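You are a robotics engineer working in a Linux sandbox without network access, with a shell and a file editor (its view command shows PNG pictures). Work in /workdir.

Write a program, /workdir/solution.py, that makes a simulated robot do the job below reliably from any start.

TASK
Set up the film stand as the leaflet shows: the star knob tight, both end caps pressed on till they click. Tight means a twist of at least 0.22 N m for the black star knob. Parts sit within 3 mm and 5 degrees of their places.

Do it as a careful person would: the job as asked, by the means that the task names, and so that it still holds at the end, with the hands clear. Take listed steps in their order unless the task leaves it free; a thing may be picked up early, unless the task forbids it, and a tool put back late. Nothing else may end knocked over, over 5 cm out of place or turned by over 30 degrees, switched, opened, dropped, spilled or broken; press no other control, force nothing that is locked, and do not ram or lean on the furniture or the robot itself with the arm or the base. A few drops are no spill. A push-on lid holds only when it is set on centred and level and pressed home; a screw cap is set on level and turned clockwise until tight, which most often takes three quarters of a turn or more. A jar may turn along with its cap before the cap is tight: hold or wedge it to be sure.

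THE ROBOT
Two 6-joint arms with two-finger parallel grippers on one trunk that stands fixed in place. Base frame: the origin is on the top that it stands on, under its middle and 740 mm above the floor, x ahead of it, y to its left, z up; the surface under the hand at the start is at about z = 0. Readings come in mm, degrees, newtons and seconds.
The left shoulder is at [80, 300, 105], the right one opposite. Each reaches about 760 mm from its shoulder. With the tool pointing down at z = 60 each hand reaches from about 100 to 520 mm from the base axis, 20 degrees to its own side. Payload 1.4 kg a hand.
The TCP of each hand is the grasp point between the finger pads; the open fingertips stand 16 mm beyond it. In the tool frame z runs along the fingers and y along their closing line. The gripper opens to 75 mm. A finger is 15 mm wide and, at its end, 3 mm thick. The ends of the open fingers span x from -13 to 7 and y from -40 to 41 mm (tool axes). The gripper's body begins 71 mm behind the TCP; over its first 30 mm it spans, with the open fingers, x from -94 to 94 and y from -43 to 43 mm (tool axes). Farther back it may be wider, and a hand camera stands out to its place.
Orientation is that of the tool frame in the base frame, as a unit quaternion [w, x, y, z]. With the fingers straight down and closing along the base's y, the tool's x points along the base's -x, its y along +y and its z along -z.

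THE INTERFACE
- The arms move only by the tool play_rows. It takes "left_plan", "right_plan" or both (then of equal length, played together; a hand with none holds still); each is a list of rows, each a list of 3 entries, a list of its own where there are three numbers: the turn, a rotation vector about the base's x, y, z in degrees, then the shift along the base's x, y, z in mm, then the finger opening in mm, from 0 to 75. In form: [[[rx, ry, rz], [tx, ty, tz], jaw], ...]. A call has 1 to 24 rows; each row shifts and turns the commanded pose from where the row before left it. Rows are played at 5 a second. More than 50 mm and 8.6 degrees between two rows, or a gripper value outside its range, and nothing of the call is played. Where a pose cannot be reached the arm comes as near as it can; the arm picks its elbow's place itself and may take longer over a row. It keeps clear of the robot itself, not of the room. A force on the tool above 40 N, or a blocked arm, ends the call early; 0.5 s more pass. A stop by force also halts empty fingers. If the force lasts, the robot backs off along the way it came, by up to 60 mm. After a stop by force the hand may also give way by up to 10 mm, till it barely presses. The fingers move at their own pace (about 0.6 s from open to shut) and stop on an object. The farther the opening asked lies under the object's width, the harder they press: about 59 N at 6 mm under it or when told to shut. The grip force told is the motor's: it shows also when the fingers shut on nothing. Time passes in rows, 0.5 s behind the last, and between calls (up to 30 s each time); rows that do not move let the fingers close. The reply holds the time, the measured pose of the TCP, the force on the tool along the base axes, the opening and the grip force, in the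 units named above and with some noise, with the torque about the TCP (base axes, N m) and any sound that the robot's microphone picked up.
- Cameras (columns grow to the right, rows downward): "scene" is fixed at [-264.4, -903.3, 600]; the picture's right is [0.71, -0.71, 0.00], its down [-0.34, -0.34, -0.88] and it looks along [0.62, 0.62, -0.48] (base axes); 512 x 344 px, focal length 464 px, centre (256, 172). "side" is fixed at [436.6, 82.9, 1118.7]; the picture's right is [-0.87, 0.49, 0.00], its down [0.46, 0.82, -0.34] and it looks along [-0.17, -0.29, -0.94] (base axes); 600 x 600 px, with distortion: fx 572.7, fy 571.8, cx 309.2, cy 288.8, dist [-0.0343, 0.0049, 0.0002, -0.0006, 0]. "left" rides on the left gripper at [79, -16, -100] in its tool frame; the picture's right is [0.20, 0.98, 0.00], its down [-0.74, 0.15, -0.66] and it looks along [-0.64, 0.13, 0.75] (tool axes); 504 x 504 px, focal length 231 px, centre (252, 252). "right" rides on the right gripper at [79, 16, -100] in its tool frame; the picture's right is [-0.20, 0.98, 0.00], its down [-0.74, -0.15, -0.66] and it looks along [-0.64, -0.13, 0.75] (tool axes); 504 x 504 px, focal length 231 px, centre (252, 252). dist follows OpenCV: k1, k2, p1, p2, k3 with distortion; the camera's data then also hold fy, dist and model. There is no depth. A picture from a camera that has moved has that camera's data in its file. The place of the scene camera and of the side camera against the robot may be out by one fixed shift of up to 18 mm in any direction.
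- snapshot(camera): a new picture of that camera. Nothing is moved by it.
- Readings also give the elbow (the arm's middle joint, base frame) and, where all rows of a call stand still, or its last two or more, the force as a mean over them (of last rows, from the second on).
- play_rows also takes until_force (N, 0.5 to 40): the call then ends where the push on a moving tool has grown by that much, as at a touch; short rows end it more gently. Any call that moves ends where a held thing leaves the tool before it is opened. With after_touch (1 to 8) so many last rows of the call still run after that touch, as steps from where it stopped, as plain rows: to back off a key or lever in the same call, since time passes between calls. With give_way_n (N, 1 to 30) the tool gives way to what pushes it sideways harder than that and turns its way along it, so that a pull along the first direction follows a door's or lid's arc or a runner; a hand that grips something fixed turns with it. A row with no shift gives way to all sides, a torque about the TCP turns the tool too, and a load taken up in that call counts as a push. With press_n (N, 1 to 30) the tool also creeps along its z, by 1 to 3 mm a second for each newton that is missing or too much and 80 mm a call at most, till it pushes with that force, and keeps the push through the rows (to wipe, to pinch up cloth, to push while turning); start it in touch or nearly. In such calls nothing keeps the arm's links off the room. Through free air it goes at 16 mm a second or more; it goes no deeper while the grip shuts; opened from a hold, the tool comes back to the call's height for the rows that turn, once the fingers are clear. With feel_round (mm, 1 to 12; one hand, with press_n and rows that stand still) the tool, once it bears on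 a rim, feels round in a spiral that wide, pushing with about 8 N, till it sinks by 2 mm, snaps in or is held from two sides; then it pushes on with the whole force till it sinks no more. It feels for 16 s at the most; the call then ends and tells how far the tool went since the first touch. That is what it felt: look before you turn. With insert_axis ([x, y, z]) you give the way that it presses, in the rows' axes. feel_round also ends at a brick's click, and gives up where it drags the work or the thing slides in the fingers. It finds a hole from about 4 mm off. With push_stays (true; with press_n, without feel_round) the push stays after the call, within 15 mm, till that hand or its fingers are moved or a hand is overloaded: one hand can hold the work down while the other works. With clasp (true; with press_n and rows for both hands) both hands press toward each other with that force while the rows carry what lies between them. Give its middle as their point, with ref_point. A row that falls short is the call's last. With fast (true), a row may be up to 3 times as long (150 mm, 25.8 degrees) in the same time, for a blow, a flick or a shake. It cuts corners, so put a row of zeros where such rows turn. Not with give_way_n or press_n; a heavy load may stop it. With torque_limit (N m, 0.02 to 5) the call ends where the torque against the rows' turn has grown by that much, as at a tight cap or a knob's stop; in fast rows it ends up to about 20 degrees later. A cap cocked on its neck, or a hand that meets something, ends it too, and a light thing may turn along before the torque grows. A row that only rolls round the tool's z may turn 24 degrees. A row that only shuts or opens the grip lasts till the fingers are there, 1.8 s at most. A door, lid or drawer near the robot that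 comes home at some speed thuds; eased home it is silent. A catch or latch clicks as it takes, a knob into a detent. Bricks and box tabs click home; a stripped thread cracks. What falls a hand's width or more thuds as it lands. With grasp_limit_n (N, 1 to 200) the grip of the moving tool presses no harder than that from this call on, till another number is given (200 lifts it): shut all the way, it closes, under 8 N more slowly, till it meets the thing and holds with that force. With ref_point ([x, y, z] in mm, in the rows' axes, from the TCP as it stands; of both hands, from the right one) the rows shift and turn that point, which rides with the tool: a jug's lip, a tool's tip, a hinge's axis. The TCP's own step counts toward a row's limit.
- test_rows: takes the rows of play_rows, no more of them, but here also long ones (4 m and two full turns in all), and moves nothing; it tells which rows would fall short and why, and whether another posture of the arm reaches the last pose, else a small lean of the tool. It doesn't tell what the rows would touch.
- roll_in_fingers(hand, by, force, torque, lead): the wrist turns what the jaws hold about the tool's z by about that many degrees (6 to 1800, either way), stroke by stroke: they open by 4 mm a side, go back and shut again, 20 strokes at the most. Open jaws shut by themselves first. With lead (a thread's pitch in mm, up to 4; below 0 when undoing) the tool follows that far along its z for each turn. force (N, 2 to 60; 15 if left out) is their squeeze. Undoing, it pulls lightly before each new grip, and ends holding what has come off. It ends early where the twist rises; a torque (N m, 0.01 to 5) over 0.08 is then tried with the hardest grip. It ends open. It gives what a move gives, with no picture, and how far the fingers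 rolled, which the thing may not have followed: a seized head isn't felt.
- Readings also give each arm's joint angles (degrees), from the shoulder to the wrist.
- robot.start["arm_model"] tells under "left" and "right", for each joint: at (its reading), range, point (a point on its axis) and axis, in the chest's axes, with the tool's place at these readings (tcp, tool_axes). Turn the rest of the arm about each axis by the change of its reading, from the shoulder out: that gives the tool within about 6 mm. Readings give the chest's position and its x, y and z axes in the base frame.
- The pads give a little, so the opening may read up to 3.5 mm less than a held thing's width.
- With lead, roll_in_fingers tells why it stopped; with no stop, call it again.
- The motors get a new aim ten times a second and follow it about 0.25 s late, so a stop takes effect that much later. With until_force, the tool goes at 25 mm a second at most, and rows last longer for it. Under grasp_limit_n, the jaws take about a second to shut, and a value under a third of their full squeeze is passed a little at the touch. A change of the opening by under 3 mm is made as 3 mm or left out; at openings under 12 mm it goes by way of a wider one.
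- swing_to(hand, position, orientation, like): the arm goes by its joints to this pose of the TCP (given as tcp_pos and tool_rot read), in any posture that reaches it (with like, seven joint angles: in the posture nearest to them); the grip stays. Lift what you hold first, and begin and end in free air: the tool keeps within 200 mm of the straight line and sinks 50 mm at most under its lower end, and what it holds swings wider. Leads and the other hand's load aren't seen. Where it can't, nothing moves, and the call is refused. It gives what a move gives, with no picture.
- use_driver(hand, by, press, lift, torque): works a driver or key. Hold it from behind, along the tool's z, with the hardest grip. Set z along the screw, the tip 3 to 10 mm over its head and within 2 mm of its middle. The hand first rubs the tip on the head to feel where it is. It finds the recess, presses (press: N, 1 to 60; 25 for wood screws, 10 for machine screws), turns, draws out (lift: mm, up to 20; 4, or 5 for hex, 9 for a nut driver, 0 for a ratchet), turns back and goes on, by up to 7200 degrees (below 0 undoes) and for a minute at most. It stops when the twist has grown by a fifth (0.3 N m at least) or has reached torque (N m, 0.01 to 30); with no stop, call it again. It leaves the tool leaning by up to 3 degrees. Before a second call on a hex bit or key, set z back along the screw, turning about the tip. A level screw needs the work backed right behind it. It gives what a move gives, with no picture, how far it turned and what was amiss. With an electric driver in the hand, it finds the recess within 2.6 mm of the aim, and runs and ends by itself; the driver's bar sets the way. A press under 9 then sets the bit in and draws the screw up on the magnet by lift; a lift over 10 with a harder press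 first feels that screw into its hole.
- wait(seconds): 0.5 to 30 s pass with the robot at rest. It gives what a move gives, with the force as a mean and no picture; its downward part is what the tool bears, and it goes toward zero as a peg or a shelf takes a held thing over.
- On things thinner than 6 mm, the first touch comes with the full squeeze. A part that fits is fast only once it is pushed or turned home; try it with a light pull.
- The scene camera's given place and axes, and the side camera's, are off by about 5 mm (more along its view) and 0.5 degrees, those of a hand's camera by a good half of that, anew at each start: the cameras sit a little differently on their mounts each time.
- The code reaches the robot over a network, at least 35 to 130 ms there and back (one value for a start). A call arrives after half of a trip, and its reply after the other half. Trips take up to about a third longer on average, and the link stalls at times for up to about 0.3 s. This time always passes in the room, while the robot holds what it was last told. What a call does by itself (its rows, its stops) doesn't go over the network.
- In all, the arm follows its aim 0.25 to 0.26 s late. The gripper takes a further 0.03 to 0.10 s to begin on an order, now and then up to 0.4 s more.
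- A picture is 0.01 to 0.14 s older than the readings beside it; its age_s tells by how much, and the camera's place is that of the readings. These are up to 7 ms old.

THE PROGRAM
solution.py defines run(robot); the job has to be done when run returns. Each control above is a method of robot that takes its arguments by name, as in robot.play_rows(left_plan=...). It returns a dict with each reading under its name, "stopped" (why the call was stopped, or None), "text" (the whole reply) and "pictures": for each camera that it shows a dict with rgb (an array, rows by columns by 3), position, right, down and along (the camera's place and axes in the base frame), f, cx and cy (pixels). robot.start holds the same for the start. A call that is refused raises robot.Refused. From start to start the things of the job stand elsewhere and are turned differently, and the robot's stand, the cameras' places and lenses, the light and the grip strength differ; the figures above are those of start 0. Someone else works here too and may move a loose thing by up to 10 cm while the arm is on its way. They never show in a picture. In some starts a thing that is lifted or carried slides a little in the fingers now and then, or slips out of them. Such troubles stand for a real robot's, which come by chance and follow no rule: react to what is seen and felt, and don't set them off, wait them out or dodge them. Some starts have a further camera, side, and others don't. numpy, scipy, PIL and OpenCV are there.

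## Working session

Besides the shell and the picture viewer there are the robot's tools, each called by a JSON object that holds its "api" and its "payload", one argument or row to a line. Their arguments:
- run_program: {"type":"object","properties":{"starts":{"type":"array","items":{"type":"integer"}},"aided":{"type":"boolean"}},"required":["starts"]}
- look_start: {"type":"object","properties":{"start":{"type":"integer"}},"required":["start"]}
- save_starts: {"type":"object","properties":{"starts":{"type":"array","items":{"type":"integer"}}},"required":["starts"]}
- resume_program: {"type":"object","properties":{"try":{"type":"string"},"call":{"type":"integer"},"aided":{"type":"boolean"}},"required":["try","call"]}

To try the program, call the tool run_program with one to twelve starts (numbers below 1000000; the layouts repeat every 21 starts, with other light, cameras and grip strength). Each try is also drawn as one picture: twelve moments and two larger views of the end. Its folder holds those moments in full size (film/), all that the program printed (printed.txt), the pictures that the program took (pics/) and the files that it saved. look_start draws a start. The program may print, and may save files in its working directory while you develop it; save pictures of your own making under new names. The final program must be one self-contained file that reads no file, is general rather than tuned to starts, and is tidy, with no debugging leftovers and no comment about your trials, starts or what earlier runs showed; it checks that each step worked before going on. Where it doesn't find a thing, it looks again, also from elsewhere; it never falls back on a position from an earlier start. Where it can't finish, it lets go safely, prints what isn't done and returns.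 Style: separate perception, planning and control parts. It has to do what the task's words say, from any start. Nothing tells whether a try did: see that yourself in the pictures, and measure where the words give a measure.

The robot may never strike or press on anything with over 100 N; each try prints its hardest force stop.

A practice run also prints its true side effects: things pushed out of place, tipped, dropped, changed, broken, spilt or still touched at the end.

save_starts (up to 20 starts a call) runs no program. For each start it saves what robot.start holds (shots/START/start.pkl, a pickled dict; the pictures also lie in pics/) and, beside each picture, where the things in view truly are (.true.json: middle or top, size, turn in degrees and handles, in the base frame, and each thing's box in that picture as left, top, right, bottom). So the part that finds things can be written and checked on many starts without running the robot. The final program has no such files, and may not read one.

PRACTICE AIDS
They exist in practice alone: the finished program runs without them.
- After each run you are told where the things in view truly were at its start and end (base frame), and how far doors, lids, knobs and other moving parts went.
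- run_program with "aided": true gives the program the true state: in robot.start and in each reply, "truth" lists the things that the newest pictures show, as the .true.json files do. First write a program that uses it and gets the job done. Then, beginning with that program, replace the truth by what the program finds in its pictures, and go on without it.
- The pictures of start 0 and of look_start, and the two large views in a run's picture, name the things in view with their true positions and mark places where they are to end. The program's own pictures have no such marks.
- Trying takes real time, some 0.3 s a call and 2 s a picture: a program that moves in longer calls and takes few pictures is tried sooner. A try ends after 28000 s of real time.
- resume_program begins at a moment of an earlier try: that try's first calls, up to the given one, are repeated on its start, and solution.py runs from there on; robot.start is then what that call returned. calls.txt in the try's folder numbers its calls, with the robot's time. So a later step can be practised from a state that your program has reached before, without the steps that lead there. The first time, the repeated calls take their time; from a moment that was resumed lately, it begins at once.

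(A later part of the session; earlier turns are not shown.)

```bash
cd /workdir && cat src/s4_scene.py
```

```text
# ======================================================================================
# Perception: calibration and the state of the table
# ======================================================================================

class Calibration:
    """A Kalman filter over the errors of both arms and the poses of some things.

    An arm's errors are six joint offsets, a shift of its readings and a nudge of its camera.
    The joint offsets turn the tool but do not shift it at the arm's home posture.
    """

    HOME = vec(0, 25, 72, 83, 0, 0)
    ARM_ERRORS = spread(1, 0.7, 0.7, 2.7, 1.5, 1.5, 2, 2.5, 2.5, 2.3, 2.3, 2.3, 0.25, 0.25, 0.25)
    PICTURE_ERRORS = spread(0.06, 0.08, 0.06, 0.06, 0.06, 0.06, 0.1, 0.1, 0.1, 0.1, 0.1, 0.1, 0.03, 0.03, 0.03)
    SHAPE_ERRORS = spread(0.2, 0.2, 0.2, 0.15, 0.15, 0.15)

    def __init__(self):
        self.errors = {hand: np.zeros(15) for hand in HANDS}
        self.things = []
        self.cov = block_diag(self.ARM_ERRORS, self.ARM_ERRORS)

    def offset(self, hand, errors):
        read, true = forward(hand, [self.HOME, self.HOME + errors[:6]])[:, :3, 3]
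        return shift(read - true + errors[6:9])

    def links(self, hand, joints, extra=0):
        """Where the arm's links truly are at these readings. The upper arm stays on its base."""
        errors = self.errors[hand] + extra
        offset, (upper, *others) = self.offset(hand, errors), link_poses(hand, joints + errors[:6])
        return [upper] + [offset @ link for link in others]

    def tool(self, hand, joints):
        return self.links(hand, joints)[3]

    def joints(self, hand, poses, margin=2.0):
        """The readings at which the tool truly has these poses; NaN where out of reach."""
        errors = self.errors[hand]
        joints = solve_joints(hand, inverse(self.offset(hand, errors)) @ poses) - errors[:6]
        return within_limits(hand, joints, margin)

    def camera(self, picture, extra=0):
        mount = nudge(CAMERA_MOUNT[picture.hand], (self.errors[picture.hand] + extra)[9:])
        return self.links(picture.hand, picture.joints, extra)[3] @ mount

    def span(self, owner):
        if owner in HANDS:
            return slice(0, 15) if owner == "left" else slice(15, 30)
        first = 30 + 6 * self.things.index(owner)
        return slice(first, first + 6)

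    def track(self, thing, cov):
        """Starts to follow a thing from its present pose: the stand for good, a part in place of the last."""
        self.things = self.things[:1] + [thing]
        size = self.span(thing).start
        self.cov = block_diag(self.cov[:size, :size], cov)

    def slopes(self, picture, pose):
        """How a pose seems to move in a picture with each of the arm's errors."""
        camera = self.camera(picture)
        return np.array([difference(camera @ inverse(self.camera(picture, step)) @ pose, pose)
                         for step in np.eye(15) * 0.01]).T * 100

    def doubt(self, picture, pose, thing=None, in_hand=False):
        """How a pose as seen in a picture depends on the filter's state, and its covariance."""
        slopes = self.slopes(picture, pose)
        if in_hand:
            slopes[:, :9] = 0
        rows = np.zeros((6, len(self.cov)))
        rows[:, self.span(picture.hand)] = slopes
        if thing:
            rows[:, self.span(thing)] = np.eye(6)
        return rows, rows @ self.cov @ rows.T + slopes @ self.PICTURE_ERRORS @ slopes.T + self.SHAPE_ERRORS

    def learn(self, rows, cov, pose, fit):
        """Takes in a fit that was made from the prior (pose, cov), unless it is far-fetched."""
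        step, weights = difference(fit.pose, pose), np.linalg.inv(cov)
        if step @ weights @ step > 40:
            return False
        gain = self.cov @ rows.T @ weights
        change = gain @ step
        self.cov = self.cov - gain @ (cov - fit.cov) @ gain.T
        for hand in HANDS:
            self.errors[hand] += change[self.span(hand)]
        for thing in self.things:
            thing.pose = nudge(thing.pose, change[self.span(thing)])
        return True


def table_tone(pictures):
    """The table's greenness and warmth in a camera: the commonest tone among the pale greens."""
    tones = np.vstack([picture.tones[:220:4, ::4].reshape(-1, 3) for picture in pictures])
    tones = tones[(tones[:, 0] > np.log(70)) & (tones[:, 1] > 0.1) & (tones[:, 1] < 0.25), 1:]
    tone = np.median(tones, 0) if len(tones) else vec(0.155, 0.02)
    for _ in range(3):
        near = tones[np.all(np.abs(tones - tone) < (0.03, 0.06), 1)]
        tone = np.median(near, 0) if len(near) else tone
    return tone


class Scene:
    """What is known of the table: the stand, the leaflet, the wall, the parts and the free room."""

    def __init__(self):
        self.calibration = Calibration()
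        self.tones = {}
        self.stand = self.leaflet = self.wall = None
        self.things = []
        self.traces = []

    def view(self, picture, without=(), held=()):
        """A picture with all that may hide things in it; held things come as (kind, pose in the tool)."""
        tool, jaw = self.calibration.tool(picture.hand, picture.joints), round(picture.jaw)
        screens = [(fingers(jaw), tool, 1.2), (palm(jaw), tool, 2.0), (ROBOT_FEET, np.eye(4), 0.0)]
        screens += [(kind.shape, tool @ pose, 1.5) for kind, pose in held]
        if self.leaflet and self.leaflet not in without:
            screens.append((LEAFLET_BULK, self.leaflet.pose, 2.0))
        screens += [(thing.kind.shape, thing.pose, 1.0) for thing in [self.stand] + self.things
                    if thing and thing not in without]
        return View(picture, self.calibration.camera(picture), self.tones[picture.hand], screens)

    def calibrate_on_fingers(self, picture):
        tool, jaw = self.calibration.tool(picture.hand, picture.joints), round(picture.jaw, 1)
        view = View(picture, self.calibration.camera(picture), self.tones[picture.hand], [(palm(round(jaw)), tool, 2.0)])
        rows, cov = self.calibration.doubt(picture, tool, in_hand=True)
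        fit = fit_pose(view, fingers(jaw), "black", tool, cov)
        return fit.support > 0.5 and self.calibration.learn(rows, cov, tool, fit)

    def observe(self, picture, thing, held=()):
        """Refines a tracked thing and the calibration by a picture. Gives the fit if it is sound."""
        view = self.view(picture, without=[thing], held=held)
        if view.open_to(thing.inside).mean() < 0.1:
            return None
        rows, cov = self.calibration.doubt(picture, thing.pose, thing)
        fit = fit_pose(view, thing.kind.shape, thing.kind.colour, thing.pose, cov)
        if fit.support < 0.55 or fit.count < 25:
            return None
        seen = inverse(view.camera) @ fit.pose
        if not self.calibration.learn(rows, cov, thing.pose, fit):
            return None
        fit.pose = self.calibration.camera(picture) @ seen
        return fit

    def check(self, picture, thing, cov, height=0):
        """Fits a thing near its believed pose, or a height above it; None if too little of it can be seen."""
        view, pose = self.view(picture, without=[thing]), raised(thing.pose, height)
        fit = fit_pose(view, thing.kind.shape, thing.kind.colour, pose, cov + self.calibration.doubt(picture, pose)[1])
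        return fit if fit.count >= 20 and fit.share > 0.3 else None

    def see_on_post(self, picture, thing, depth):
        """The sound fits of a thing at its seat and at the top of its post, which is `depth` higher."""
        play = spread(0.6, 0.6, 4, 0.3, 0.3, 25 if thing.kind is KNOB else 0.5)
        fits = [self.check(picture, thing, play, height) for height in (0, depth)]
        return [fit for fit in fits if fit and fit.support > 0.55]

    def review(self, picture, but=None):
        """Corrects the places of the loose things near the camera, and forgets those that are gone."""
        for thing in [t for t in self.things if not t.fitted and t is not but]:
            if self.range_to(picture, thing.middle) > 330:
                continue
            fit = self.check(picture, thing, spread(3, 3, 0.3, 0.1, 0.1, 3 if thing.shows_yaw else 0.1))
            if fit and fit.share > 0.7 and fit.support > 0.65 and fit.quality > 0.3:
                thing.pose = fit.pose
                self.settle(thing)
            elif fit and fit.share > 0.7 and fit.support < 0.45 and fit.tint < 0.12:
                self.lose(thing, thing.place)

    def lose(self, thing, where):
        """Notes that a thing's place is no longer known, and where to look for it first."""
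        self.things = [other for other in self.things if other is not thing]
        self.traces.append(where)

    def see_load(self, picture, kind, pose):
        """Finds a held thing near its believed pose in the tool, or farther off if it has slid."""
        view, tool = self.view(picture), self.calibration.tool(picture.hand, picture.joints)
        axes = block_diag(tool[:3, :3], tool[:3, :3])
        doubt = self.calibration.doubt(picture, tool @ pose, in_hand=True)[1]
        firm, slid = (fit_pose(view, kind.shape, kind.colour, tool @ pose, axes @ play @ axes.T + doubt)
                      for play in (spread(1.5, 0.3, 1.5, 0.4, 1.5, 0.4), spread(6, 0.5, 6, 1, 8, 6 if kind is TIE_BAR else 1)))
        fit = slid if slid.support > firm.support + 0.1 else firm
        return fit if fit.support > 0.5 else None

    def sight(self, picture, points, without=()):
        """How well a picture shows each point, from 0 to 1."""
        view = self.view(picture, without)
        return view.open_to(points) * np.minimum(1, (280 / norm(points - view.camera[:3, 3])) ** 2)

    def find_stand(self, pictures):
        """Tries each patch of blue as the stand, and calibrates both arms on the best."""
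        best = Fit(None, None)
        for picture in pictures:
            view = self.view(picture)
            count, labels = cv2.connectedComponents(cv2.erode(view.mask("blue"), None).astype(np.uint8))
            for label in np.flatnonzero(np.bincount(labels.ravel())[1:] > 1200) + 1:
                points = view.ground(np.argwhere(labels == label)[::5, ::-1].astype(float), 11)
                middle, sides, yaw = cv2.minAreaRect(points[:, :2].astype(np.float32))
                if not (90 < min(sides) < 170 and 170 < max(sides) < 290 and norm(vec(*middle)) < 750):
                    continue
                for half_turn in (0, 180):
                    pose = shift(*middle, 0) @ turn(2, yaw + half_turn + 90 * (sides[0] > sides[1]))
                    cov = self.calibration.doubt(picture, pose)[1] + spread(8, 8, 1, 0.1, 0.1, 3)
                    fit = fit_pose(view, STAND.shape, "blue", pose, cov)
                    if fit.quality * fit.share > best.quality * best.share:
                        best, best_picture = fit, picture
        if best.quality * best.share < 0.45:
            return False
        self.stand = Thing(STAND, shift(*best.pose[:2, 3], 0) @ turn(2, heading(best.pose[:, 0])))
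        self.calibration.track(self.stand, spread(15, 15, 0.2, 0.05, 0.05, 3))
        for picture in sorted(pictures, key=lambda p: (p is not best_picture, self.range_to(p, self.stand.place))):
            if self.view(picture, [self.stand]).open_to(apply(self.stand.pose, STAND.shape.corners[:8])).mean() > 0.45:
                self.observe(picture, self.stand)
        return True

    def range_to(self, picture, point):
        return norm(self.calibration.camera(picture)[:3, 3] - point)

    def find_leaflet(self, pictures):
        """The leaflet stands behind the stand; its paper must fill the board in all pictures."""
        views = [self.view(picture) for picture in pictures]
        spans = np.linspace(-0.98, 0.98, 12), np.linspace(0.02, 0.98, 9)
        board = np.array([(210 * u, -96 + 139 * v, 265 * v) for u in spans[0] for v in spans[1]])
        fringe = np.array([(u, -96 + 139 * v, 265 * v) for u in (-228, 228) for v in spans[1]]
                          + [(210 * u, y, z) for u in spans[0] for y, z in ((-112, 0), (52, 280))])

        def agreement(poses):
            total = 0
            for view in views:
                paper = cv2.morphologyEx(view.mask("paper"), cv2.MORPH_CLOSE, np.ones((9, 9)))[:260] * 2 - 1
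                paper = cv2.copyMakeBorder(paper[1:, 1:], 1, 1, 1, 1, cv2.BORDER_CONSTANT)
                total = total + sample(paper, view.pixels(apply(poses, board))).mean(1)
                total = total - 0.5 * sample(np.maximum(paper, 0), view.pixels(apply(poses, fringe))).mean(1)
            return total

        pose, random = self.stand.pose @ shift(260, 0, 0) @ turn(2, -90), np.random.default_rng(0)
        for scatter in (60, 25, 10, 4):
            poses = np.array([nudge(pose, step * scatter * vec(1, 1, 0, 0, 0, 0.15))
                              for step in random.standard_normal((500, 6))] + [pose])
            pose = poses[agreement(poses).argmax()]
        fits = [fit_pose(view, LEAFLET.shape, "paper", pose, spread(6, 6, 1, 0.3, 0.3, 1.5)) for view in views]
        fits = [fit for fit in fits if fit.quality > 0.35 and fit.share > 0.4]
        step = np.median([difference(fit.pose, pose) for fit in fits] or np.zeros((1, 6)), 0)
        self.leaflet = Thing(LEAFLET, nudge(pose, step * vec(1, 1, 0, 0, 0, 1)))

    def seeds(self, view, kind):
        """Places where a patch of a kind's colour, not yet accounted for, suggests such a thing."""
        pixels = np.argwhere(cv2.morphologyEx(view.mask(kind.colour), cv2.MORPH_OPEN, np.ones((2, 2)))[::2, ::2])
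        pixels = pixels[:, ::-1] * 2.0
        points = view.ground(pixels, kind.height * 0.6)
        near = (norm(points - view.camera[:3, 3]) < 700) & self.near_table(points)
        pixels, points = pixels[near], points[near]
        keep = view.open_to(points) & view.open_to(view.ground(pixels, 0.3 * kind.height + 13))
        patches = np.zeros(view.picture.rgb.shape[:2], np.uint8)[::2, ::2].copy()
        patches[tuple(pixels[keep, ::-1].astype(int).T // 2)] = 1
        count, labels = cv2.connectedComponents(patches)
        for label in range(1, count):
            patch = np.argwhere(labels == label)[:, ::-1] * 2.0
            if len(patch) < 4:
                continue
            middle = view.ground(patch.mean(0), kind.height * 0.6)
            outline = view.pixels(kind.shape.corners + middle * (1, 1, 0))
            ratio = 4 * len(patch) / cv2.contourArea(cv2.convexHull(outline.astype(np.float32)))
            if 0.25 < ratio < 1.7:
                yield view.ground(patch, kind.height * 0.6)
            elif 1.7 <= ratio < 8:
                groups = kmeans2(patch, patch[np.linspace(0, len(patch) - 1, round(ratio)).astype(int)], minit="matrix")[1]
                yield from (view.ground(patch[groups == group], kind.height * 0.6) for group in np.unique(groups))

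    def near_table(self, points):
        """Within the arms' reach and this side of the wall."""
        reach = np.min([norm((points - arm_base(hand))[..., :2]) for hand in HANDS], 0)
        return (reach < 780) & (points[..., 0] > -120) & (self.wall_distance(points) > 10)

    def wall_distance(self, points):
        return self.wall - points @ self.stand.pose[:3, 0]

    def floor_height(self, thing):
        """The height of what a thing rests on: a post, the plate, the holder, the tie bar or the table."""
        if thing.bottom > 80:
            return thing.bottom
        floors = {STAND: 12.0, HOLDER: 12.0, TIE_BAR: 10.0} if thing.upright else {STAND: 12.0}
        for other in [self.stand] + self.things:
            if other.kind in floors and other.kind is not thing.kind and not other.fitted:
                x, y, _ = apply(inverse(other.pose), thing.middle)
                if other.kind.shape.solids[0].distance(vec(x, y, 5)) < 0:
                    return floors[other.kind]
        return 0.0

    def settle(self, thing):
        """Sets a thing's pose to the nearest in which it can rest."""
        rest = min(thing.kind.rests, key=lambda pose: abs(pose[2, 2] - thing.pose[2, 2]))
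        yaw = heading(thing.pose[:, 0] if abs(rest[2, 2]) > 0.9 else thing.pose[:, 2])
        rested = Thing(thing.kind, turn(2, yaw) @ rest)
        thing.pose = shift(*(thing.middle - rested.middle)[:2], self.floor_height(thing)) @ rested.pose

    def guesses(self, kind, points):
        """Poses, with their covariances, in which a thing may rest where the points are."""
        middle = points.mean(0) * (1, 1, 0)
        yaw = heading(np.linalg.svd(points[:, :2] - middle[:2], full_matrices=False)[2][0])
        doubt = 4 + 0.2 * max(kind.shape.radius, kind.height / 2)
        for rest in kind.rests:
            thing = Thing(kind, shift(middle) @ turn(2, yaw) @ rest)
            yield (raised(thing.pose, self.floor_height(thing)),
                   spread(doubt, doubt, 2.5, 0.3, 0.3, 20 if thing.shows_yaw else 0.3))

    def confirm(self, kind, pose, views):
        """Follows a guess through the views, nearest first. Gives the thing, rated by its best views."""
        thing, marks, weights = Thing(kind, pose), [0.0], [600.0 ** -2 / 4]
        cov = spread(3, 3, 2, 0.3, 0.3, 4 if thing.shows_yaw else 0.3)
        for view in sorted(views, key=lambda v: norm(v.camera[:3, 3] - pose[:3, 3])):
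            if len(marks) > 5 or view.open_to(thing.inside).mean() < 0.6:
                continue
            blur = self.calibration.doubt(view.picture, thing.pose)[1] * 0.3 + spread(1, 1, 0.5, 0.1, 0.1, 0.3)
            fit = fit_pose(view, kind.shape, kind.colour, thing.pose, cov + blur)
            marks.append(fit.quality)
            weights.append(norm(view.camera[:3, 3] - pose[:3, 3]) ** -2)
            if fit.quality > 0.5:
                gain = cov @ np.linalg.inv(cov + blur)
                thing.pose = nudge(thing.pose, gain @ difference(fit.pose, thing.pose))
                cov = cov - gain @ (cov + blur - fit.cov) @ gain.T
        afloat = abs(thing.bottom - self.floor_height(thing))
        thing.quality = np.average(marks, weights=weights) - 0.012 * afloat - 0.05 * (not thing.upright)
        return thing

    def candidates(self, kind, fresh, views):
        found = []
        for view in fresh:
            for points in self.seeds(view, kind):
                for pose, cov in self.guesses(kind, points):
                    if any(norm(t.middle - Thing(kind, pose).middle) < 15 and t.quality > 0.65 for t in found):
                        continue
                    fit = fit_pose(view, kind.shape, kind.colour, pose, cov)
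                    if fit.quality > 0.5 and fit.share > 0.5 and not any(
                            norm(t.place - fit.pose[:3, 3]) < 4 for t in found):
                        found.append(self.confirm(kind, fit.pose, views))
        return found

    def loose(self):
        """The parts that are still to be fitted."""
        return [thing for thing in self.things if not thing.fitted and thing.kind is not HOLDER]

    def missing(self):
        return [kind for kind in LOOSE_KINDS if sum(t.kind is kind for t in self.things) < kind.count]

    def find_parts(self, fresh, pictures=None):
        """Looks in the fresh pictures for all that is missing, and confirms it in all the pictures.

        What is found first hides its pixels from a second round.
        """
        pictures = pictures or fresh
        for least in (0.62, 0.5)[:2 * bool(self.missing())]:
            views = [self.view(picture) for picture in pictures]
            found = [thing for kind in self.missing() for thing in self.candidates(kind, views[-len(fresh):], views)]
            for thing in sorted(found, key=lambda t: -t.quality):
                if thing.quality < least or thing.kind not in self.missing() or any(map(thing.overlaps, self.things)):
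                    continue
                if any(other.kind.colour == thing.kind.colour for other in self.things):
                    thing = self.confirm(thing.kind, thing.pose, [self.view(picture) for picture in pictures])
                if thing.quality > least:
                    self.things.append(thing)
            for thing in self.things:
                if not thing.fitted:
                    self.settle(thing)

    def map_table(self, pictures):
        """Notes where bare table is seen, and from that how far off the wall is."""
        self.cells = np.stack(np.meshgrid(np.arange(-150, 950, 5.0), np.arange(-900, 900, 5.0), [0.0],
                                          indexing="ij"), -1)[:, :, 0]
        self.bare = np.zeros(self.cells.shape[:2], bool)
        for picture in pictures:
            view = self.view(picture)
            seen = sample(cv2.erode(view.mask("table"), None), view.pixels(self.cells)) > 0.9
            seen &= (norm(self.cells - view.camera[:3, 3]) < 800) & picture.inside(view.pixels(self.cells))
            self.bare |= seen
        patches = ndimage.label(ndimage.binary_opening(self.bare, iterations=2))[0]
        main = patches == np.bincount(patches[patches > 0]).argmax()
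        self.wall = np.percentile(self.cells[main] @ self.stand.pose[:3, 0], 99.8)
```

```bash
cd /workdir && cat src/s5_planning.py
```

```text
# ======================================================================================
# Planning: grips, free ways and places to set things down
# ======================================================================================

def perch(yaw, roll):
    """A drawn-in posture in which the hand is high above everything."""
    return vec(yaw, -25, 88, 86, 0, roll)


def nearest_hand(point):
    return min(HANDS, key=lambda hand: norm(arm_base(hand) - point))


def grip_pose(tips, tilt):
    """The tool in a thing's frame as it holds the thing with its fingertips at a height, leaning by tilt."""
    pose = tool_pose(np.zeros(3), 0, tilt)
    on_axis, *corners = apply(pose, np.array([(1 + tilt / 15, 0, 16), (-4.4, 0, 16), (6, 0, 16)]))
    return shift(-on_axis[0], 0, tips - min(corner[2] for corner in corners)) @ pose


def holds(thing, seat):
    """Groups of grips for taking a thing to a seat, the handier ones first; each grip with its skew and its cost."""
    def grips(tips, tilts, asides=(0,), skews=(0,)):
        return [(shift(aside, 0, 0) @ grip_pose(tips, tilt), skew, ((tilt - 8) / 14) ** 2 + abs(skew) / 8)
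                for tilt, aside, skew in itertools.product(tilts, asides, skews) if tilt <= seat.most_tilt]

    usual, high = (tips for _, tips in thing.kind.grips)
    if not thing.upright and seat.pose[2, 2] > 0.9:
        return [grips(high, (55, 61, 67))]
    if not thing.upright:
        return [grips(share * thing.kind.height, (75, 90, 98, 106, 120, 132)) for share in (0.5, 0.25, 0.75)]
    groups = [grips(usual, range(0, 41, 8)),
              grips(high, (8, 24, 40, 43, 46, 49, 51, 53, 55)) + grips(usual, (-8, -16, -24, -32))]
    if thing.kind is TIE_BAR:
        groups += [grips(usual, range(-16, 41, 8), asides=(-22, 22)),
                   grips(usual, range(-8, 41, 8), skews=(-24, -12, 12, 24))]
    return groups


def arm_balls(links):
    """Centres and radii of balls that cover an arm down to its gripper."""
    centres = [apply(link, np.array(balls, float)[:, :3]) for link, balls in zip(links, ARM_BALLS)]
    return np.concatenate(centres, -2), vec(*(ball[3] for balls in ARM_BALLS for ball in balls))


@lru_cache(maxsize=None)
def hand_points(hand, jaw):
    """Points on the hand in the tool's frame, each with the room that it wants round it."""
    parts = ((fingers(jaw).skin(4), 0), (palm(jaw).skin(10), 3), (hand_camera(hand).skin(10), 5))
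    return np.vstack([points for points, _ in parts]), np.concatenate([[room] * len(points) for points, room in parts])


@dataclass(eq=False)
class Load:
    """A thing in a hand, its pose in the tool's frame and how wide it is between the fingers."""
    thing: Thing
    pose: np.ndarray
    width: float


@dataclass
class Option:
    """A pose of the tool at which it takes or leaves a thing, reached in a straight line from `away`.

    Where there is no room to come square to a thing, the closing fingers turn it clockwise by `skew`.
    """
    cost: float
    pose: np.ndarray
    away: np.ndarray
    skew: float = 0.0


@dataclass
class Seat:
    """Where a thing is to go: from `rise` above, let go at most `slide` above, with room to turn by `twist`."""
    pose: np.ndarray
    rise: float = 30.0
    slide: float = 0.0
    twist: float = 0.0
    most_tilt: float = 180.0


@dataclass
class Transfer:
    cost: float
    hand: str
    thing: Thing
    seat: Seat
    pick: Option
    place: Option


def cheapest(ways):
    return min(filter(None, ways), key=lambda way: way.cost, default=None)


class Planner:
    """Plans for one arm at a time, while the other is at rest."""

    PICK_LIFT = 50
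    LEAST_GAP, FREE_GAP, TRAVEL_HEIGHT = 2.5, 14.0, 85.0

    def __init__(self, scene):
        self.scene, self.calibration = scene, scene.calibration
        self.rests = {hand: perch(0, 0) for hand in HANDS}
        self.failed_picks, self.foreseen = [], []

    def choose_rests(self):
        """An idle arm turns as far outward as the wall and the leaflet let it."""
        for hand, outward in HANDS.items():
            postures = np.array([perch(outward * yaw, 0) for yaw in range(0, 61, 10)])
            free = np.logical_and.accumulate(self.gaps(hand, postures, 75) > 50)
            self.rests[hand] = postures[max(0, free.sum() - 1)]

    # ---------------------------------------------------------------- room round the arm

    def obstacles(self, without):
        scene = self.scene
        shapes = [(ROBOT_FEET, np.eye(4)), (LEAFLET_BULK, scene.leaflet.pose)]
        shapes += [(t.kind.shape, t.pose) for t in [scene.stand] + scene.things + self.foreseen if t not in without]
        return [(solid, pose) for shape, pose in shapes for solid in shape.solids]

    def gaps(self, hand, joints, jaw, load=None, without=(), close=False):
        """The room round the arm in each posture. Close work may come right down to what lies under it."""
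        links = self.calibration.links(hand, joints)
        local, wanted = hand_points(hand, round(jaw))
        if load:
            skin = apply(load.pose, load.thing.kind.shape.skin(6))
            local, wanted = np.vstack([local, skin]), np.r_[wanted, np.ones(len(skin))]
        centres, radii = arm_balls(links)
        points = np.concatenate([apply(links[3], local), centres[:, 4:]], 1).astype(np.float32)
        wanted = np.r_[wanted, radii[4:] + 5]
        lowest = (points[..., 2] - wanted).min(1)
        gaps = np.where(close & (lowest > 1), 50.0, lowest)
        gaps = np.minimum(gaps, (self.scene.wall_distance(points) - wanted - 10).min(1))
        low, high = points.min(1) - 90, points.max(1) + 90
        for solid, pose in self.obstacles(without):
            corners = apply(pose, solid.corners)
            first, last = corners.min(0), corners.max(0)
            rows = np.flatnonzero(np.all((high > first) & (low < last), 1) & ~(close & (lowest > last[2] + 1)))
            beyond = np.maximum(first - points[rows], points[rows] - last).max(-1) - wanted
            row, column = np.nonzero(beyond < 25)
            distance = solid.distance(apply(inverse(pose), points[rows[row], column])) - wanted[column]
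            np.minimum.at(gaps, rows[row], np.maximum(distance, beyond[row, column]))
        own = norm(points[:, :len(local), None] - centres[:, None, :4]) - radii[:4]
        return np.minimum(np.minimum(gaps, own.min((1, 2)) - 5), self.gaps_to_other_arm(hand, points, wanted))

    def gaps_to_other_arm(self, hand, points, wanted):
        other = next(other for other in HANDS if other != hand)
        links = self.calibration.links(other, self.rests[other])
        centres, radii = arm_balls(links)
        centres = np.vstack([centres[1:], apply(links[3], np.array([(-35, 0, -50), (79, 0, -100)]))])
        step = np.r_[0:points.shape[1] - 11:12, points.shape[1] - 11:points.shape[1]]
        return (norm(points[:, step, None] - centres) - wanted[step, None] - np.r_[radii[1:], 90, 45] - 25).min((1, 2))

    def route(self, hand, start, goal, jaw, load=None, without=()):
        """Postures that lead the arm to the goal through free air, high above the table if it can be; or None."""
        ends = np.array([start, goal])
        end_gaps, end_places = self.gaps(hand, ends, jaw, load, without), forward(hand, ends)[:, :3, 3]
        height = self.TRAVEL_HEIGHT + 16 + (load.thing.kind.grips[0][1] if load else 0)
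        random = np.random.default_rng(0)

        def free(a, b, climb):
            line = np.linspace(a, b, int(np.abs(b - a).max() / 2.5) + 2)
            offsets = forward(hand, line)[:, None, :3, 3] - end_places
            floor = np.minimum(height, (end_places[:, 2] + climb * norm(offsets[..., :2])).min(1) - 4)
            if climb and np.any(offsets[:, 0, 2] + end_places[0, 2] < floor):
                return False
            wanted = np.minimum(self.FREE_GAP, (end_gaps - 1.5 + 0.15 * np.maximum(norm(offsets) - 40, 0)).min(1))
            return np.all(self.gaps(hand, line, jaw, load, without) >= wanted)

        def exits(joints, climb, scatter):
            tool = self.calibration.tool(hand, joints)
            ways = [[joints]] + [[joints, self.calibration.joints(hand, raised(tool, up))] for up in (35, 80)]
            ways = [way for way in ways if np.isfinite(way).all()]
            for way, share in itertools.product(list(ways), (0.3, 0.6, 1.0)):
                high = way[-1] + share * (perch(joints[0], joints[5]) - way[-1])
                ways.append(way + [within_limits(hand, high + scatter * random.normal(0, (12, 9, 12, 15, 9, 25)), 1)])
            return [way for way in ways if np.isfinite(way).all() and all(
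                free(a, b, climb) for a, b in zip(way, way[1:]))]

        if free(start, goal, 0.6):
            return [goal]
        for climb, scatter in ((0.6, 0), (0, 0), (0, 1), (0, 1), (0, 2)):
            pairs = itertools.product(exits(start, climb, scatter), exits(goal, climb, scatter))
            for out, back in sorted(pairs, key=lambda p: np.abs(np.diff(p[0] + p[1][::-1], axis=0)).max(1).sum())[:40]:
                if free(out[-1], back[-1], climb):
                    return out[1:] + back[::-1]
        return None

    # ---------------------------------------------------------------- grips

    def rate(self, hand, poses, shifts, jaw, without):
        """The cost of working at each of the tool's poses after each shift; infinite where it can't be."""
        joints = self.calibration.joints(hand, np.array([shift(step) @ poses for step in shifts]))
        reached = np.isfinite(joints).all(-1) & np.isfinite(joints[-1]).all(-1)
        costs = np.full(reached.shape, np.inf)
        if reached.any():
            joints = joints[reached]
            gaps = self.gaps(hand, joints, jaw, without=without, close=True)
            low, high = JOINT_LIMITS[hand]
            strain = np.maximum(0, 1 - np.minimum(joints - low, high - joints) / 10).sum(1)
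            cost = 16 / np.clip(gaps, 1, 16) + strain + np.abs(joints[:, 4]) / 60 + np.abs(joints[:, 5]) / 200
            costs[reached] = np.where(gaps > self.LEAST_GAP, cost, np.inf)
        return costs

    def rate_picks(self, hand, thing, poses, away, without=()):
        """The cost of taking a thing at each of the tool's poses; the camera has to see it on the way down."""
        costs = self.rate(hand, poses, np.outer((0, 0.28, 0.6, 1), away), thing.kind.opening, (thing, *without)).max(0)
        near = [t for t in [self.scene.stand] + self.scene.things
                if t not in (thing, *without) and norm(t.place - thing.place) < 220]
        points = thing.inside
        for k in np.flatnonzero(np.isfinite(costs)):
            eye, shown = (poses[k] @ CAMERA_MOUNT[hand])[:3, 3] + away, np.ones(len(points), bool)
            for other in near:
                shown &= other.kind.shape.entry(
                    apply(inverse(other.pose), eye), (points - eye) @ other.pose[:3, :3], 2.0) > 1
            costs[k] += 5 * (1 - shown.mean()) if shown.mean() > 0.35 else np.inf
            costs[k] += 8 * sum(norm(difference(poses[k], pose)) < 20 for pose in self.failed_picks)
        return costs

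    def is_free(self, thing, seat, without=()):
        """Whether no loose thing is in a thing's own way down to its seat."""
        poses = np.array([raised(seat.pose, height) for height in np.arange(0, seat.rise, 5)])
        points = apply(poses, thing.kind.shape.skin(6))
        return all(other.kind.shape.distance(apply(inverse(other.pose), points)).min() > 4
                   for other in self.scene.things
                   if not other.fitted and other not in (thing, *without) and norm(other.place - seat.pose[:3, 3]) < 200)

    def pick(self, hand, thing, hold, skew, without=()):
        """The best way to take a thing so that the tool has the pose `hold` in its frame, or None."""
        kind = thing.kind
        ends = [thing.pose] + [thing.pose @ shift(0, 0, kind.height) @ turn(0, 180)] * (not thing.upright)
        if not thing.shows_yaw:
            ends = [shift(thing.place) @ turn(2, bearing(hand, thing.place))]
        poses = np.concatenate([end @ turn(2, np.arange(0, 360, kind.symmetry or 15)) for end in ends]) @ hold
        poses = poses[(np.abs(poses[:, 2, 1]) < 0.1) & (poses[:, 2, 2] < -0.4)]
        poses = turned(poses, thing.middle, skew)
        for back in (0, 45):
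            away = UP * self.PICK_LIFT - direction(bearing(hand, thing.place)) * back
            costs = self.rate_picks(hand, thing, poses, away, without)
            if np.isfinite(costs).any():
                return Option(costs.min() + back / 10, poses[costs.argmin()], away, skew)
        return None

    def place(self, hand, thing, hold, seat, without=()):
        """The best way to bring a held thing to its seat, or None."""
        kind = thing.kind
        poses = seat.pose @ turn(2, np.arange(0, 360, 180 if kind is TIE_BAR else 15)) @ hold
        drops = np.arange(0, seat.slide + 1, 5.0)
        heights = np.r_[drops, np.linspace(drops[-1], seat.rise + 2, 5)[1:]]
        costs = self.rate(hand, poses, np.outer(heights, UP), kind.opening, (thing, *without))
        turns = [np.roll(costs, step, 1) for step in range(round(seat.twist / 15) + 1)]
        costs[:-1] = np.max(turns, 0)[:-1]
        costs = np.maximum.accumulate(costs[::-1])[::-1][:len(drops)] + drops[:, None] / 8
        if not np.isfinite(costs).any():
            return None
        drop, best = np.unravel_index(costs.argmin(), costs.shape)
        return Option(costs[drop, best], raised(poses[best], drops[drop]), UP * (seat.rise - drops[drop]))

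    def transfer(self, thing, seat, without=()):
        """The best way for one hand to take a thing to its seat, or None."""
        if not self.is_free(thing, seat, without):
            return None
        for group in holds(thing, seat):
            ways = []
            for hand, (hold, skew, cost) in itertools.product(HANDS, group):
                pick = self.pick(hand, thing, hold, skew, without)
                place = pick and self.place(hand, thing, hold, seat, without)
                if place:
                    ways.append(Transfer(pick.cost + place.cost + cost, hand, thing, seat, pick, place))
            for way in sorted(ways, key=lambda way: way.cost)[:5]:
                if self.is_passable(way, without):
                    return way
        return None

    def above(self, hand, option):
        """The posture from which an option's straight approach begins."""
        return self.calibration.joints(hand, shift(option.away) @ option.pose, margin=-1.0)

    def is_passable(self, way, without):
        """Whether the arm can get from its rest to the thing, and with the thing to its seat."""
        hand, thing = way.hand, way.thing
        first, second = self.above(hand, way.pick), self.above(hand, way.place)
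        load = Load(thing, inverse(way.pick.pose) @ turned(thing.pose, thing.middle, way.pick.skew), 0)
        return (self.route(hand, self.rests[hand], first, thing.kind.opening, without=without)
                and self.route(hand, first, second, thing.kind.grips[0][0], load, (thing, *without)))

    # ---------------------------------------------------------------- detours

    def free_seats(self, thing, hands, lying=False):
        """Bare places amid the things and the robot's feet, those first that are roomy and handy for the hands."""
        scene = self.scene
        cells = scene.cells[::4, ::4][ndimage.binary_erosion(scene.bare, iterations=3)[::4, ::4]]
        obstacles = self.obstacles([thing])
        known = np.vstack([apply(pose, solid.corners) for solid, pose in obstacles])
        planes = ConvexHull(known[known[:, 2] < 15, :2]).equations
        cells = cells[(cells[:, :2] @ planes[:, :2].T + planes[:, 2]).max(1) < -40]
        room = np.min([solid.distance(apply(inverse(pose), cells + 5 * UP)) for solid, pose in obstacles], 0)
        room -= thing.kind.height / 2 if lying else thing.kind.shape.radius
        costs = 100 / np.clip(room, 1, 100) + sum(
            ((norm(cells - arm_base(hand) * (1, 1, 0)) - 370) / 110) ** 2 for hand in hands)
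        costs[(room < 20) | (cells[:, 0] < 110) | (norm(cells - thing.place) < 60)] = np.inf
        while np.isfinite(costs).any():
            cell = cells[costs.argmin()]
            costs[norm(cells - cell) < 50] = np.inf
            between = np.mean([bearing(hand, cell) for hand in hands])
            for yaw in (between + 90, between)[:1 + (thing.kind is TIE_BAR)]:
                yield Seat(shift(cell) @ turn(2, yaw) @ thing.kind.rests[lying])

    def parking(self, thing, seat=None, without=()):
        """A transfer to a free place on the table, from which the thing can go on to its seat if one is given."""
        hands = [nearest_hand(thing.place), nearest_hand((seat or thing).pose[:3, 3])]
        ways = []
        for stop in itertools.islice(self.free_seats(thing, hands), 12):
            second = seat and self.transfer(Thing(thing.kind, stop.pose), seat, (thing, *without))
            first = (second or not seat) and self.transfer(thing, stop, without)
            if first:
                ways.append(replace(first, cost=first.cost + (second.cost if second else 0)))
            if len(ways) == 3:
                break
        return cheapest(ways)

    def relaying(self, thing, without=()):
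        """A transfer of a lying thing to where it lies handy for being stood up."""
        for stop in itertools.islice(self.free_seats(thing, [nearest_hand(thing.place)], lying=True), 6):
            way = self.transfer(thing, stop, without)
            if way and self.parking(Thing(thing.kind, stop.pose), None, (thing, *without)):
                return way
        return None

    def next_transfer(self, things, seat=None):
        """What to do next to get one of the things to the seat, or else to a free place: move it or clear its way."""
        def best(without=()):
            return (cheapest(self.transfer(thing, seat, without) for thing in things if seat)
                    or cheapest(self.parking(thing, seat, without) for thing in things)
                    or cheapest(self.relaying(thing, without) for thing in things if not thing.upright))

        def nearness(other):
            return min(norm(other.place - it.pose[:3, 3]) for it in [seat] + things if it)

        way = best()
        for other in sorted((t for t in self.scene.loose() if t not in things), key=nearness)[:3]:
            way = way or (best([other]) and self.parking(other))
        return way

    def gets_hemmed_in(self, thing):
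        """Whether no hand could take a thing any more once the steps before its own are done."""
        turn_of_thing = max(k for k, step in enumerate(STEPS) if step.kind is thing.kind)
        self.foreseen = [Thing(step.kind, self.scene.stand.pose @ step.pose) for step in STEPS[:turn_of_thing]]
        grips = itertools.product(itertools.chain(*holds(thing, Seat(thing.pose))), HANDS)
        free = any(self.pick(hand, thing, hold, skew, self.scene.loose()) for (hold, skew, _), hand in grips)
        self.foreseen = []
        return not free

    def precaution(self):
        """A transfer that gets a part into the open before the growing stack hems it in, or None."""
        for thing in self.scene.loose():
            way = not thing.stay and self.gets_hemmed_in(thing) and self.next_transfer([thing])
            if way:
                return way
            thing.stay = True
        return None

    def set_aside(self, hand, load):
        """A free seat for a held thing and the way to it, or None."""
        seats = [self.free_seats(load.thing, [hand], lying) for lying in range(len(load.thing.kind.rests))]
        for stop in itertools.chain(*(itertools.islice(some, 16) for some in seats)):
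            place = self.place(hand, load.thing, inverse(load.pose), stop)
            if place:
                return stop, place
        return None

    # ---------------------------------------------------------------- looking

    def lookouts(self, hand):
        """Postures high above the table from which to look for things."""
        postures = np.array([(yaw, *stretch, 0, roll) for yaw in range(-90, 91, 18) for roll in (-108, -60, 60, 108)
                             for stretch in ((-25, 88, 86), (0, 80, 75), (20, 60, 70))], float)
        return postures[self.gaps(hand, postures, 75) > 20]

    def best_views(self, pictures, points, weights, without=()):
        """Orders pictures not yet taken by how much they would show of the weighted points."""
        def rough(picture):
            local = apply(inverse(self.calibration.camera(picture)), points)
            pixels = picture.pixels(local)
            return (picture.inside(pixels, 20) & (pixels[:, 1] < 270)) @ (weights / np.maximum(norm(local), 280) ** 2)

        return sorted(sorted(pictures, key=rough)[-12:], key=lambda p: -self.scene.sight(p, points, without) @ weights)
```

```bash
cd /workdir && cat src/s6_control.py
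```

```text
# ======================================================================================
# Control: moving one arm
# ======================================================================================

class Stuck(Exception):
    """The job can't be finished."""


class Setback(Exception):
    """A step did not go as planned; it may be tried again after a fresh look."""


class Slip(Setback):
    """A held thing has left the fingers."""


def pose_of(position, rotation):
    pose = shift(vec(*position))
    pose[:3, :3] = rotation.as_matrix()
    return pose


def camera_of(data):
    return pose_of(data["position"], Rotation.from_matrix(np.array([data["right"], data["down"], data["along"]]).T))


class Arm:
    """Moves one arm. All moves start from the readings, so that what the joints give is made up."""

    def __init__(self, robot, hand, calibration):
        self.robot, self.hand, self.calibration = robot, hand, calibration
        self.load, self.clicked = None, False
        self.read(robot.start)
        self.jaw, self.lens = self.width, robot.start["pictures"][hand]
        self.mount = inverse(self.reading) @ camera_of(self.lens)

    def read(self, reply):
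        w, x, y, z = reply[f"{self.hand}_tool_rot"]
        self.reading = pose_of(reply[f"{self.hand}_tcp_pos"], Rotation.from_quat([x, y, z, w]))
        self.joints = solve_joints(self.hand, self.reading)
        self.width, self.twist = reply[f"{self.hand}_gripper_width"], reply[f"{self.hand}_moment"][2]
        self.clicked |= any(sound in reply["text"] for sound in ("snap", "click"))
        self.stopped = reply.get("stopped")

    @property
    def tool(self):
        return self.calibration.tool(self.hand, self.joints)

    def picture(self, reply=None):
        data = (reply or self.robot.snapshot(camera=self.hand))["pictures"][self.hand]
        return Picture(self.hand, data, solve_joints(self.hand, camera_of(data) @ inverse(self.mount)), self.width)

    def blank_picture(self, joints):
        """Stands in for the picture that the camera would take in another posture."""
        return Picture(self.hand, self.lens, joints, self.width)

    def send(self, rows, **options):
        try:
            self.read(self.robot.play_rows(**{f"{self.hand}_plan": rows}, **options))
        except self.robot.Refused as refusal:
            raise Setback(f"a move of the {self.hand} arm was refused ({refusal})") from refusal

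    def play(self, poses, rest=1, start=None, **options):
        """Plays rows through poses as the readings give them. Tells whether nothing stopped it.

        A hand that is held by the work names its own start: what it gives way by must not be made up.
        The elbow is moved the more slowly the more it is stretched.
        """
        rows, still = [], [[0, 0, 0], [0, 0, 0], float(min(self.jaw, 75))]
        poses = np.array([self.reading if start is None else start] + poses)
        elbows = np.nan_to_num(solve_joints(self.hand, poses)[:, 2])
        for k in range(1, len(poses)):
            step, (least, most) = difference(poses[k], poses[k - 1]), sorted(elbows[k - 1:k + 1])
            parts = int(max(norm(step[:3]) / 49, norm(step[3:]) / 8.5, (most - least) / max(1.5, least / 5 - 4.8))) + 1
            rows += [[(step[3:] / parts).tolist(), (step[:3] / parts).tolist(), still[2]]] * parts
        rows += [still] * rest
        for first in range(0, len(rows), 24):
            self.send(rows[first:first + 24], **options)
            stopped = self.stopped
            if self.load and self.width < self.load.width - 4:
                self.send([still] * 3)
                self.load.width = self.width
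                if self.width < 5:
                    raise Slip(f"the {self.load.thing.kind.name} slipped out of the fingers")
            if stopped:
                return False
        return True

    def follow(self, postures):
        """Goes through free air from posture to posture, more slowly with a load."""
        poses, stride = [], 28.0 if self.load else 42.0
        for a, b in zip([self.joints] + postures, postures):
            line = forward(self.hand, np.linspace(a, b, 60))
            steps = np.abs([difference(after, before) for before, after in zip(line, line[1:])])
            length = np.r_[0, np.cumsum(np.maximum(norm(steps[:, :3]) / stride, norm(steps[:, 3:]) / 8))]
            shares = np.interp(np.linspace(0, length[-1], int(length[-1]) + 2), length, np.linspace(0, 1, 60))
            poses += list(forward(self.hand, a + np.r_[shares[1:], 1][:, None] * (b - a)))
        if not self.play(poses, rest=0):
            raise Setback(f"the {self.hand} arm was stopped on its way")
        if norm(self.reading[:3, 3] - poses[-1][:3, 3]) > 15:
            raise Setback(f"the {self.hand} arm fell short")

    def reaches(self, pose):
        return np.isfinite(self.calibration.joints(self.hand, pose, margin=-1.0)).all()

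    def as_read(self, pose):
        if not self.reaches(pose):
            raise Setback(f"a pose is out of the {self.hand} arm's reach")
        return forward(self.hand, self.calibration.joints(self.hand, pose, margin=-1.0))

    def glide(self, pose, stride=15.0, **options):
        """Moves the tool straight to a true pose. Tells whether nothing stopped it."""
        step = difference(self.as_read(pose), self.reading)
        count = int(max(norm(step[:3]) / stride, norm(step[3:]) / 6)) + 1
        return self.play([nudge(self.reading, step * k / count) for k in range(1, count + 1)], **options)

    def leave(self, away, **options):
        """Shifts the tool by a vector, or by as much of it as the arm can."""
        poses = [shift(share * away) @ self.tool for share in np.linspace(1, 0.05, 20)]
        pose = next(filter(self.reaches, poses), None)
        if pose is not None:
            self.glide(pose, **options)

    def trace(self, poses, **options):
        """Moves the tool through true poses. Tells whether nothing stopped it."""
        return self.play([self.as_read(pose) for pose in poses], **options)

    def press(self, force, **options):
        self.play([], rest=8, press_n=force, insert_axis=[0, 0, -1], **options)

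    def grip(self, jaw):
        self.jaw = jaw
        self.play([], rest=2)
```

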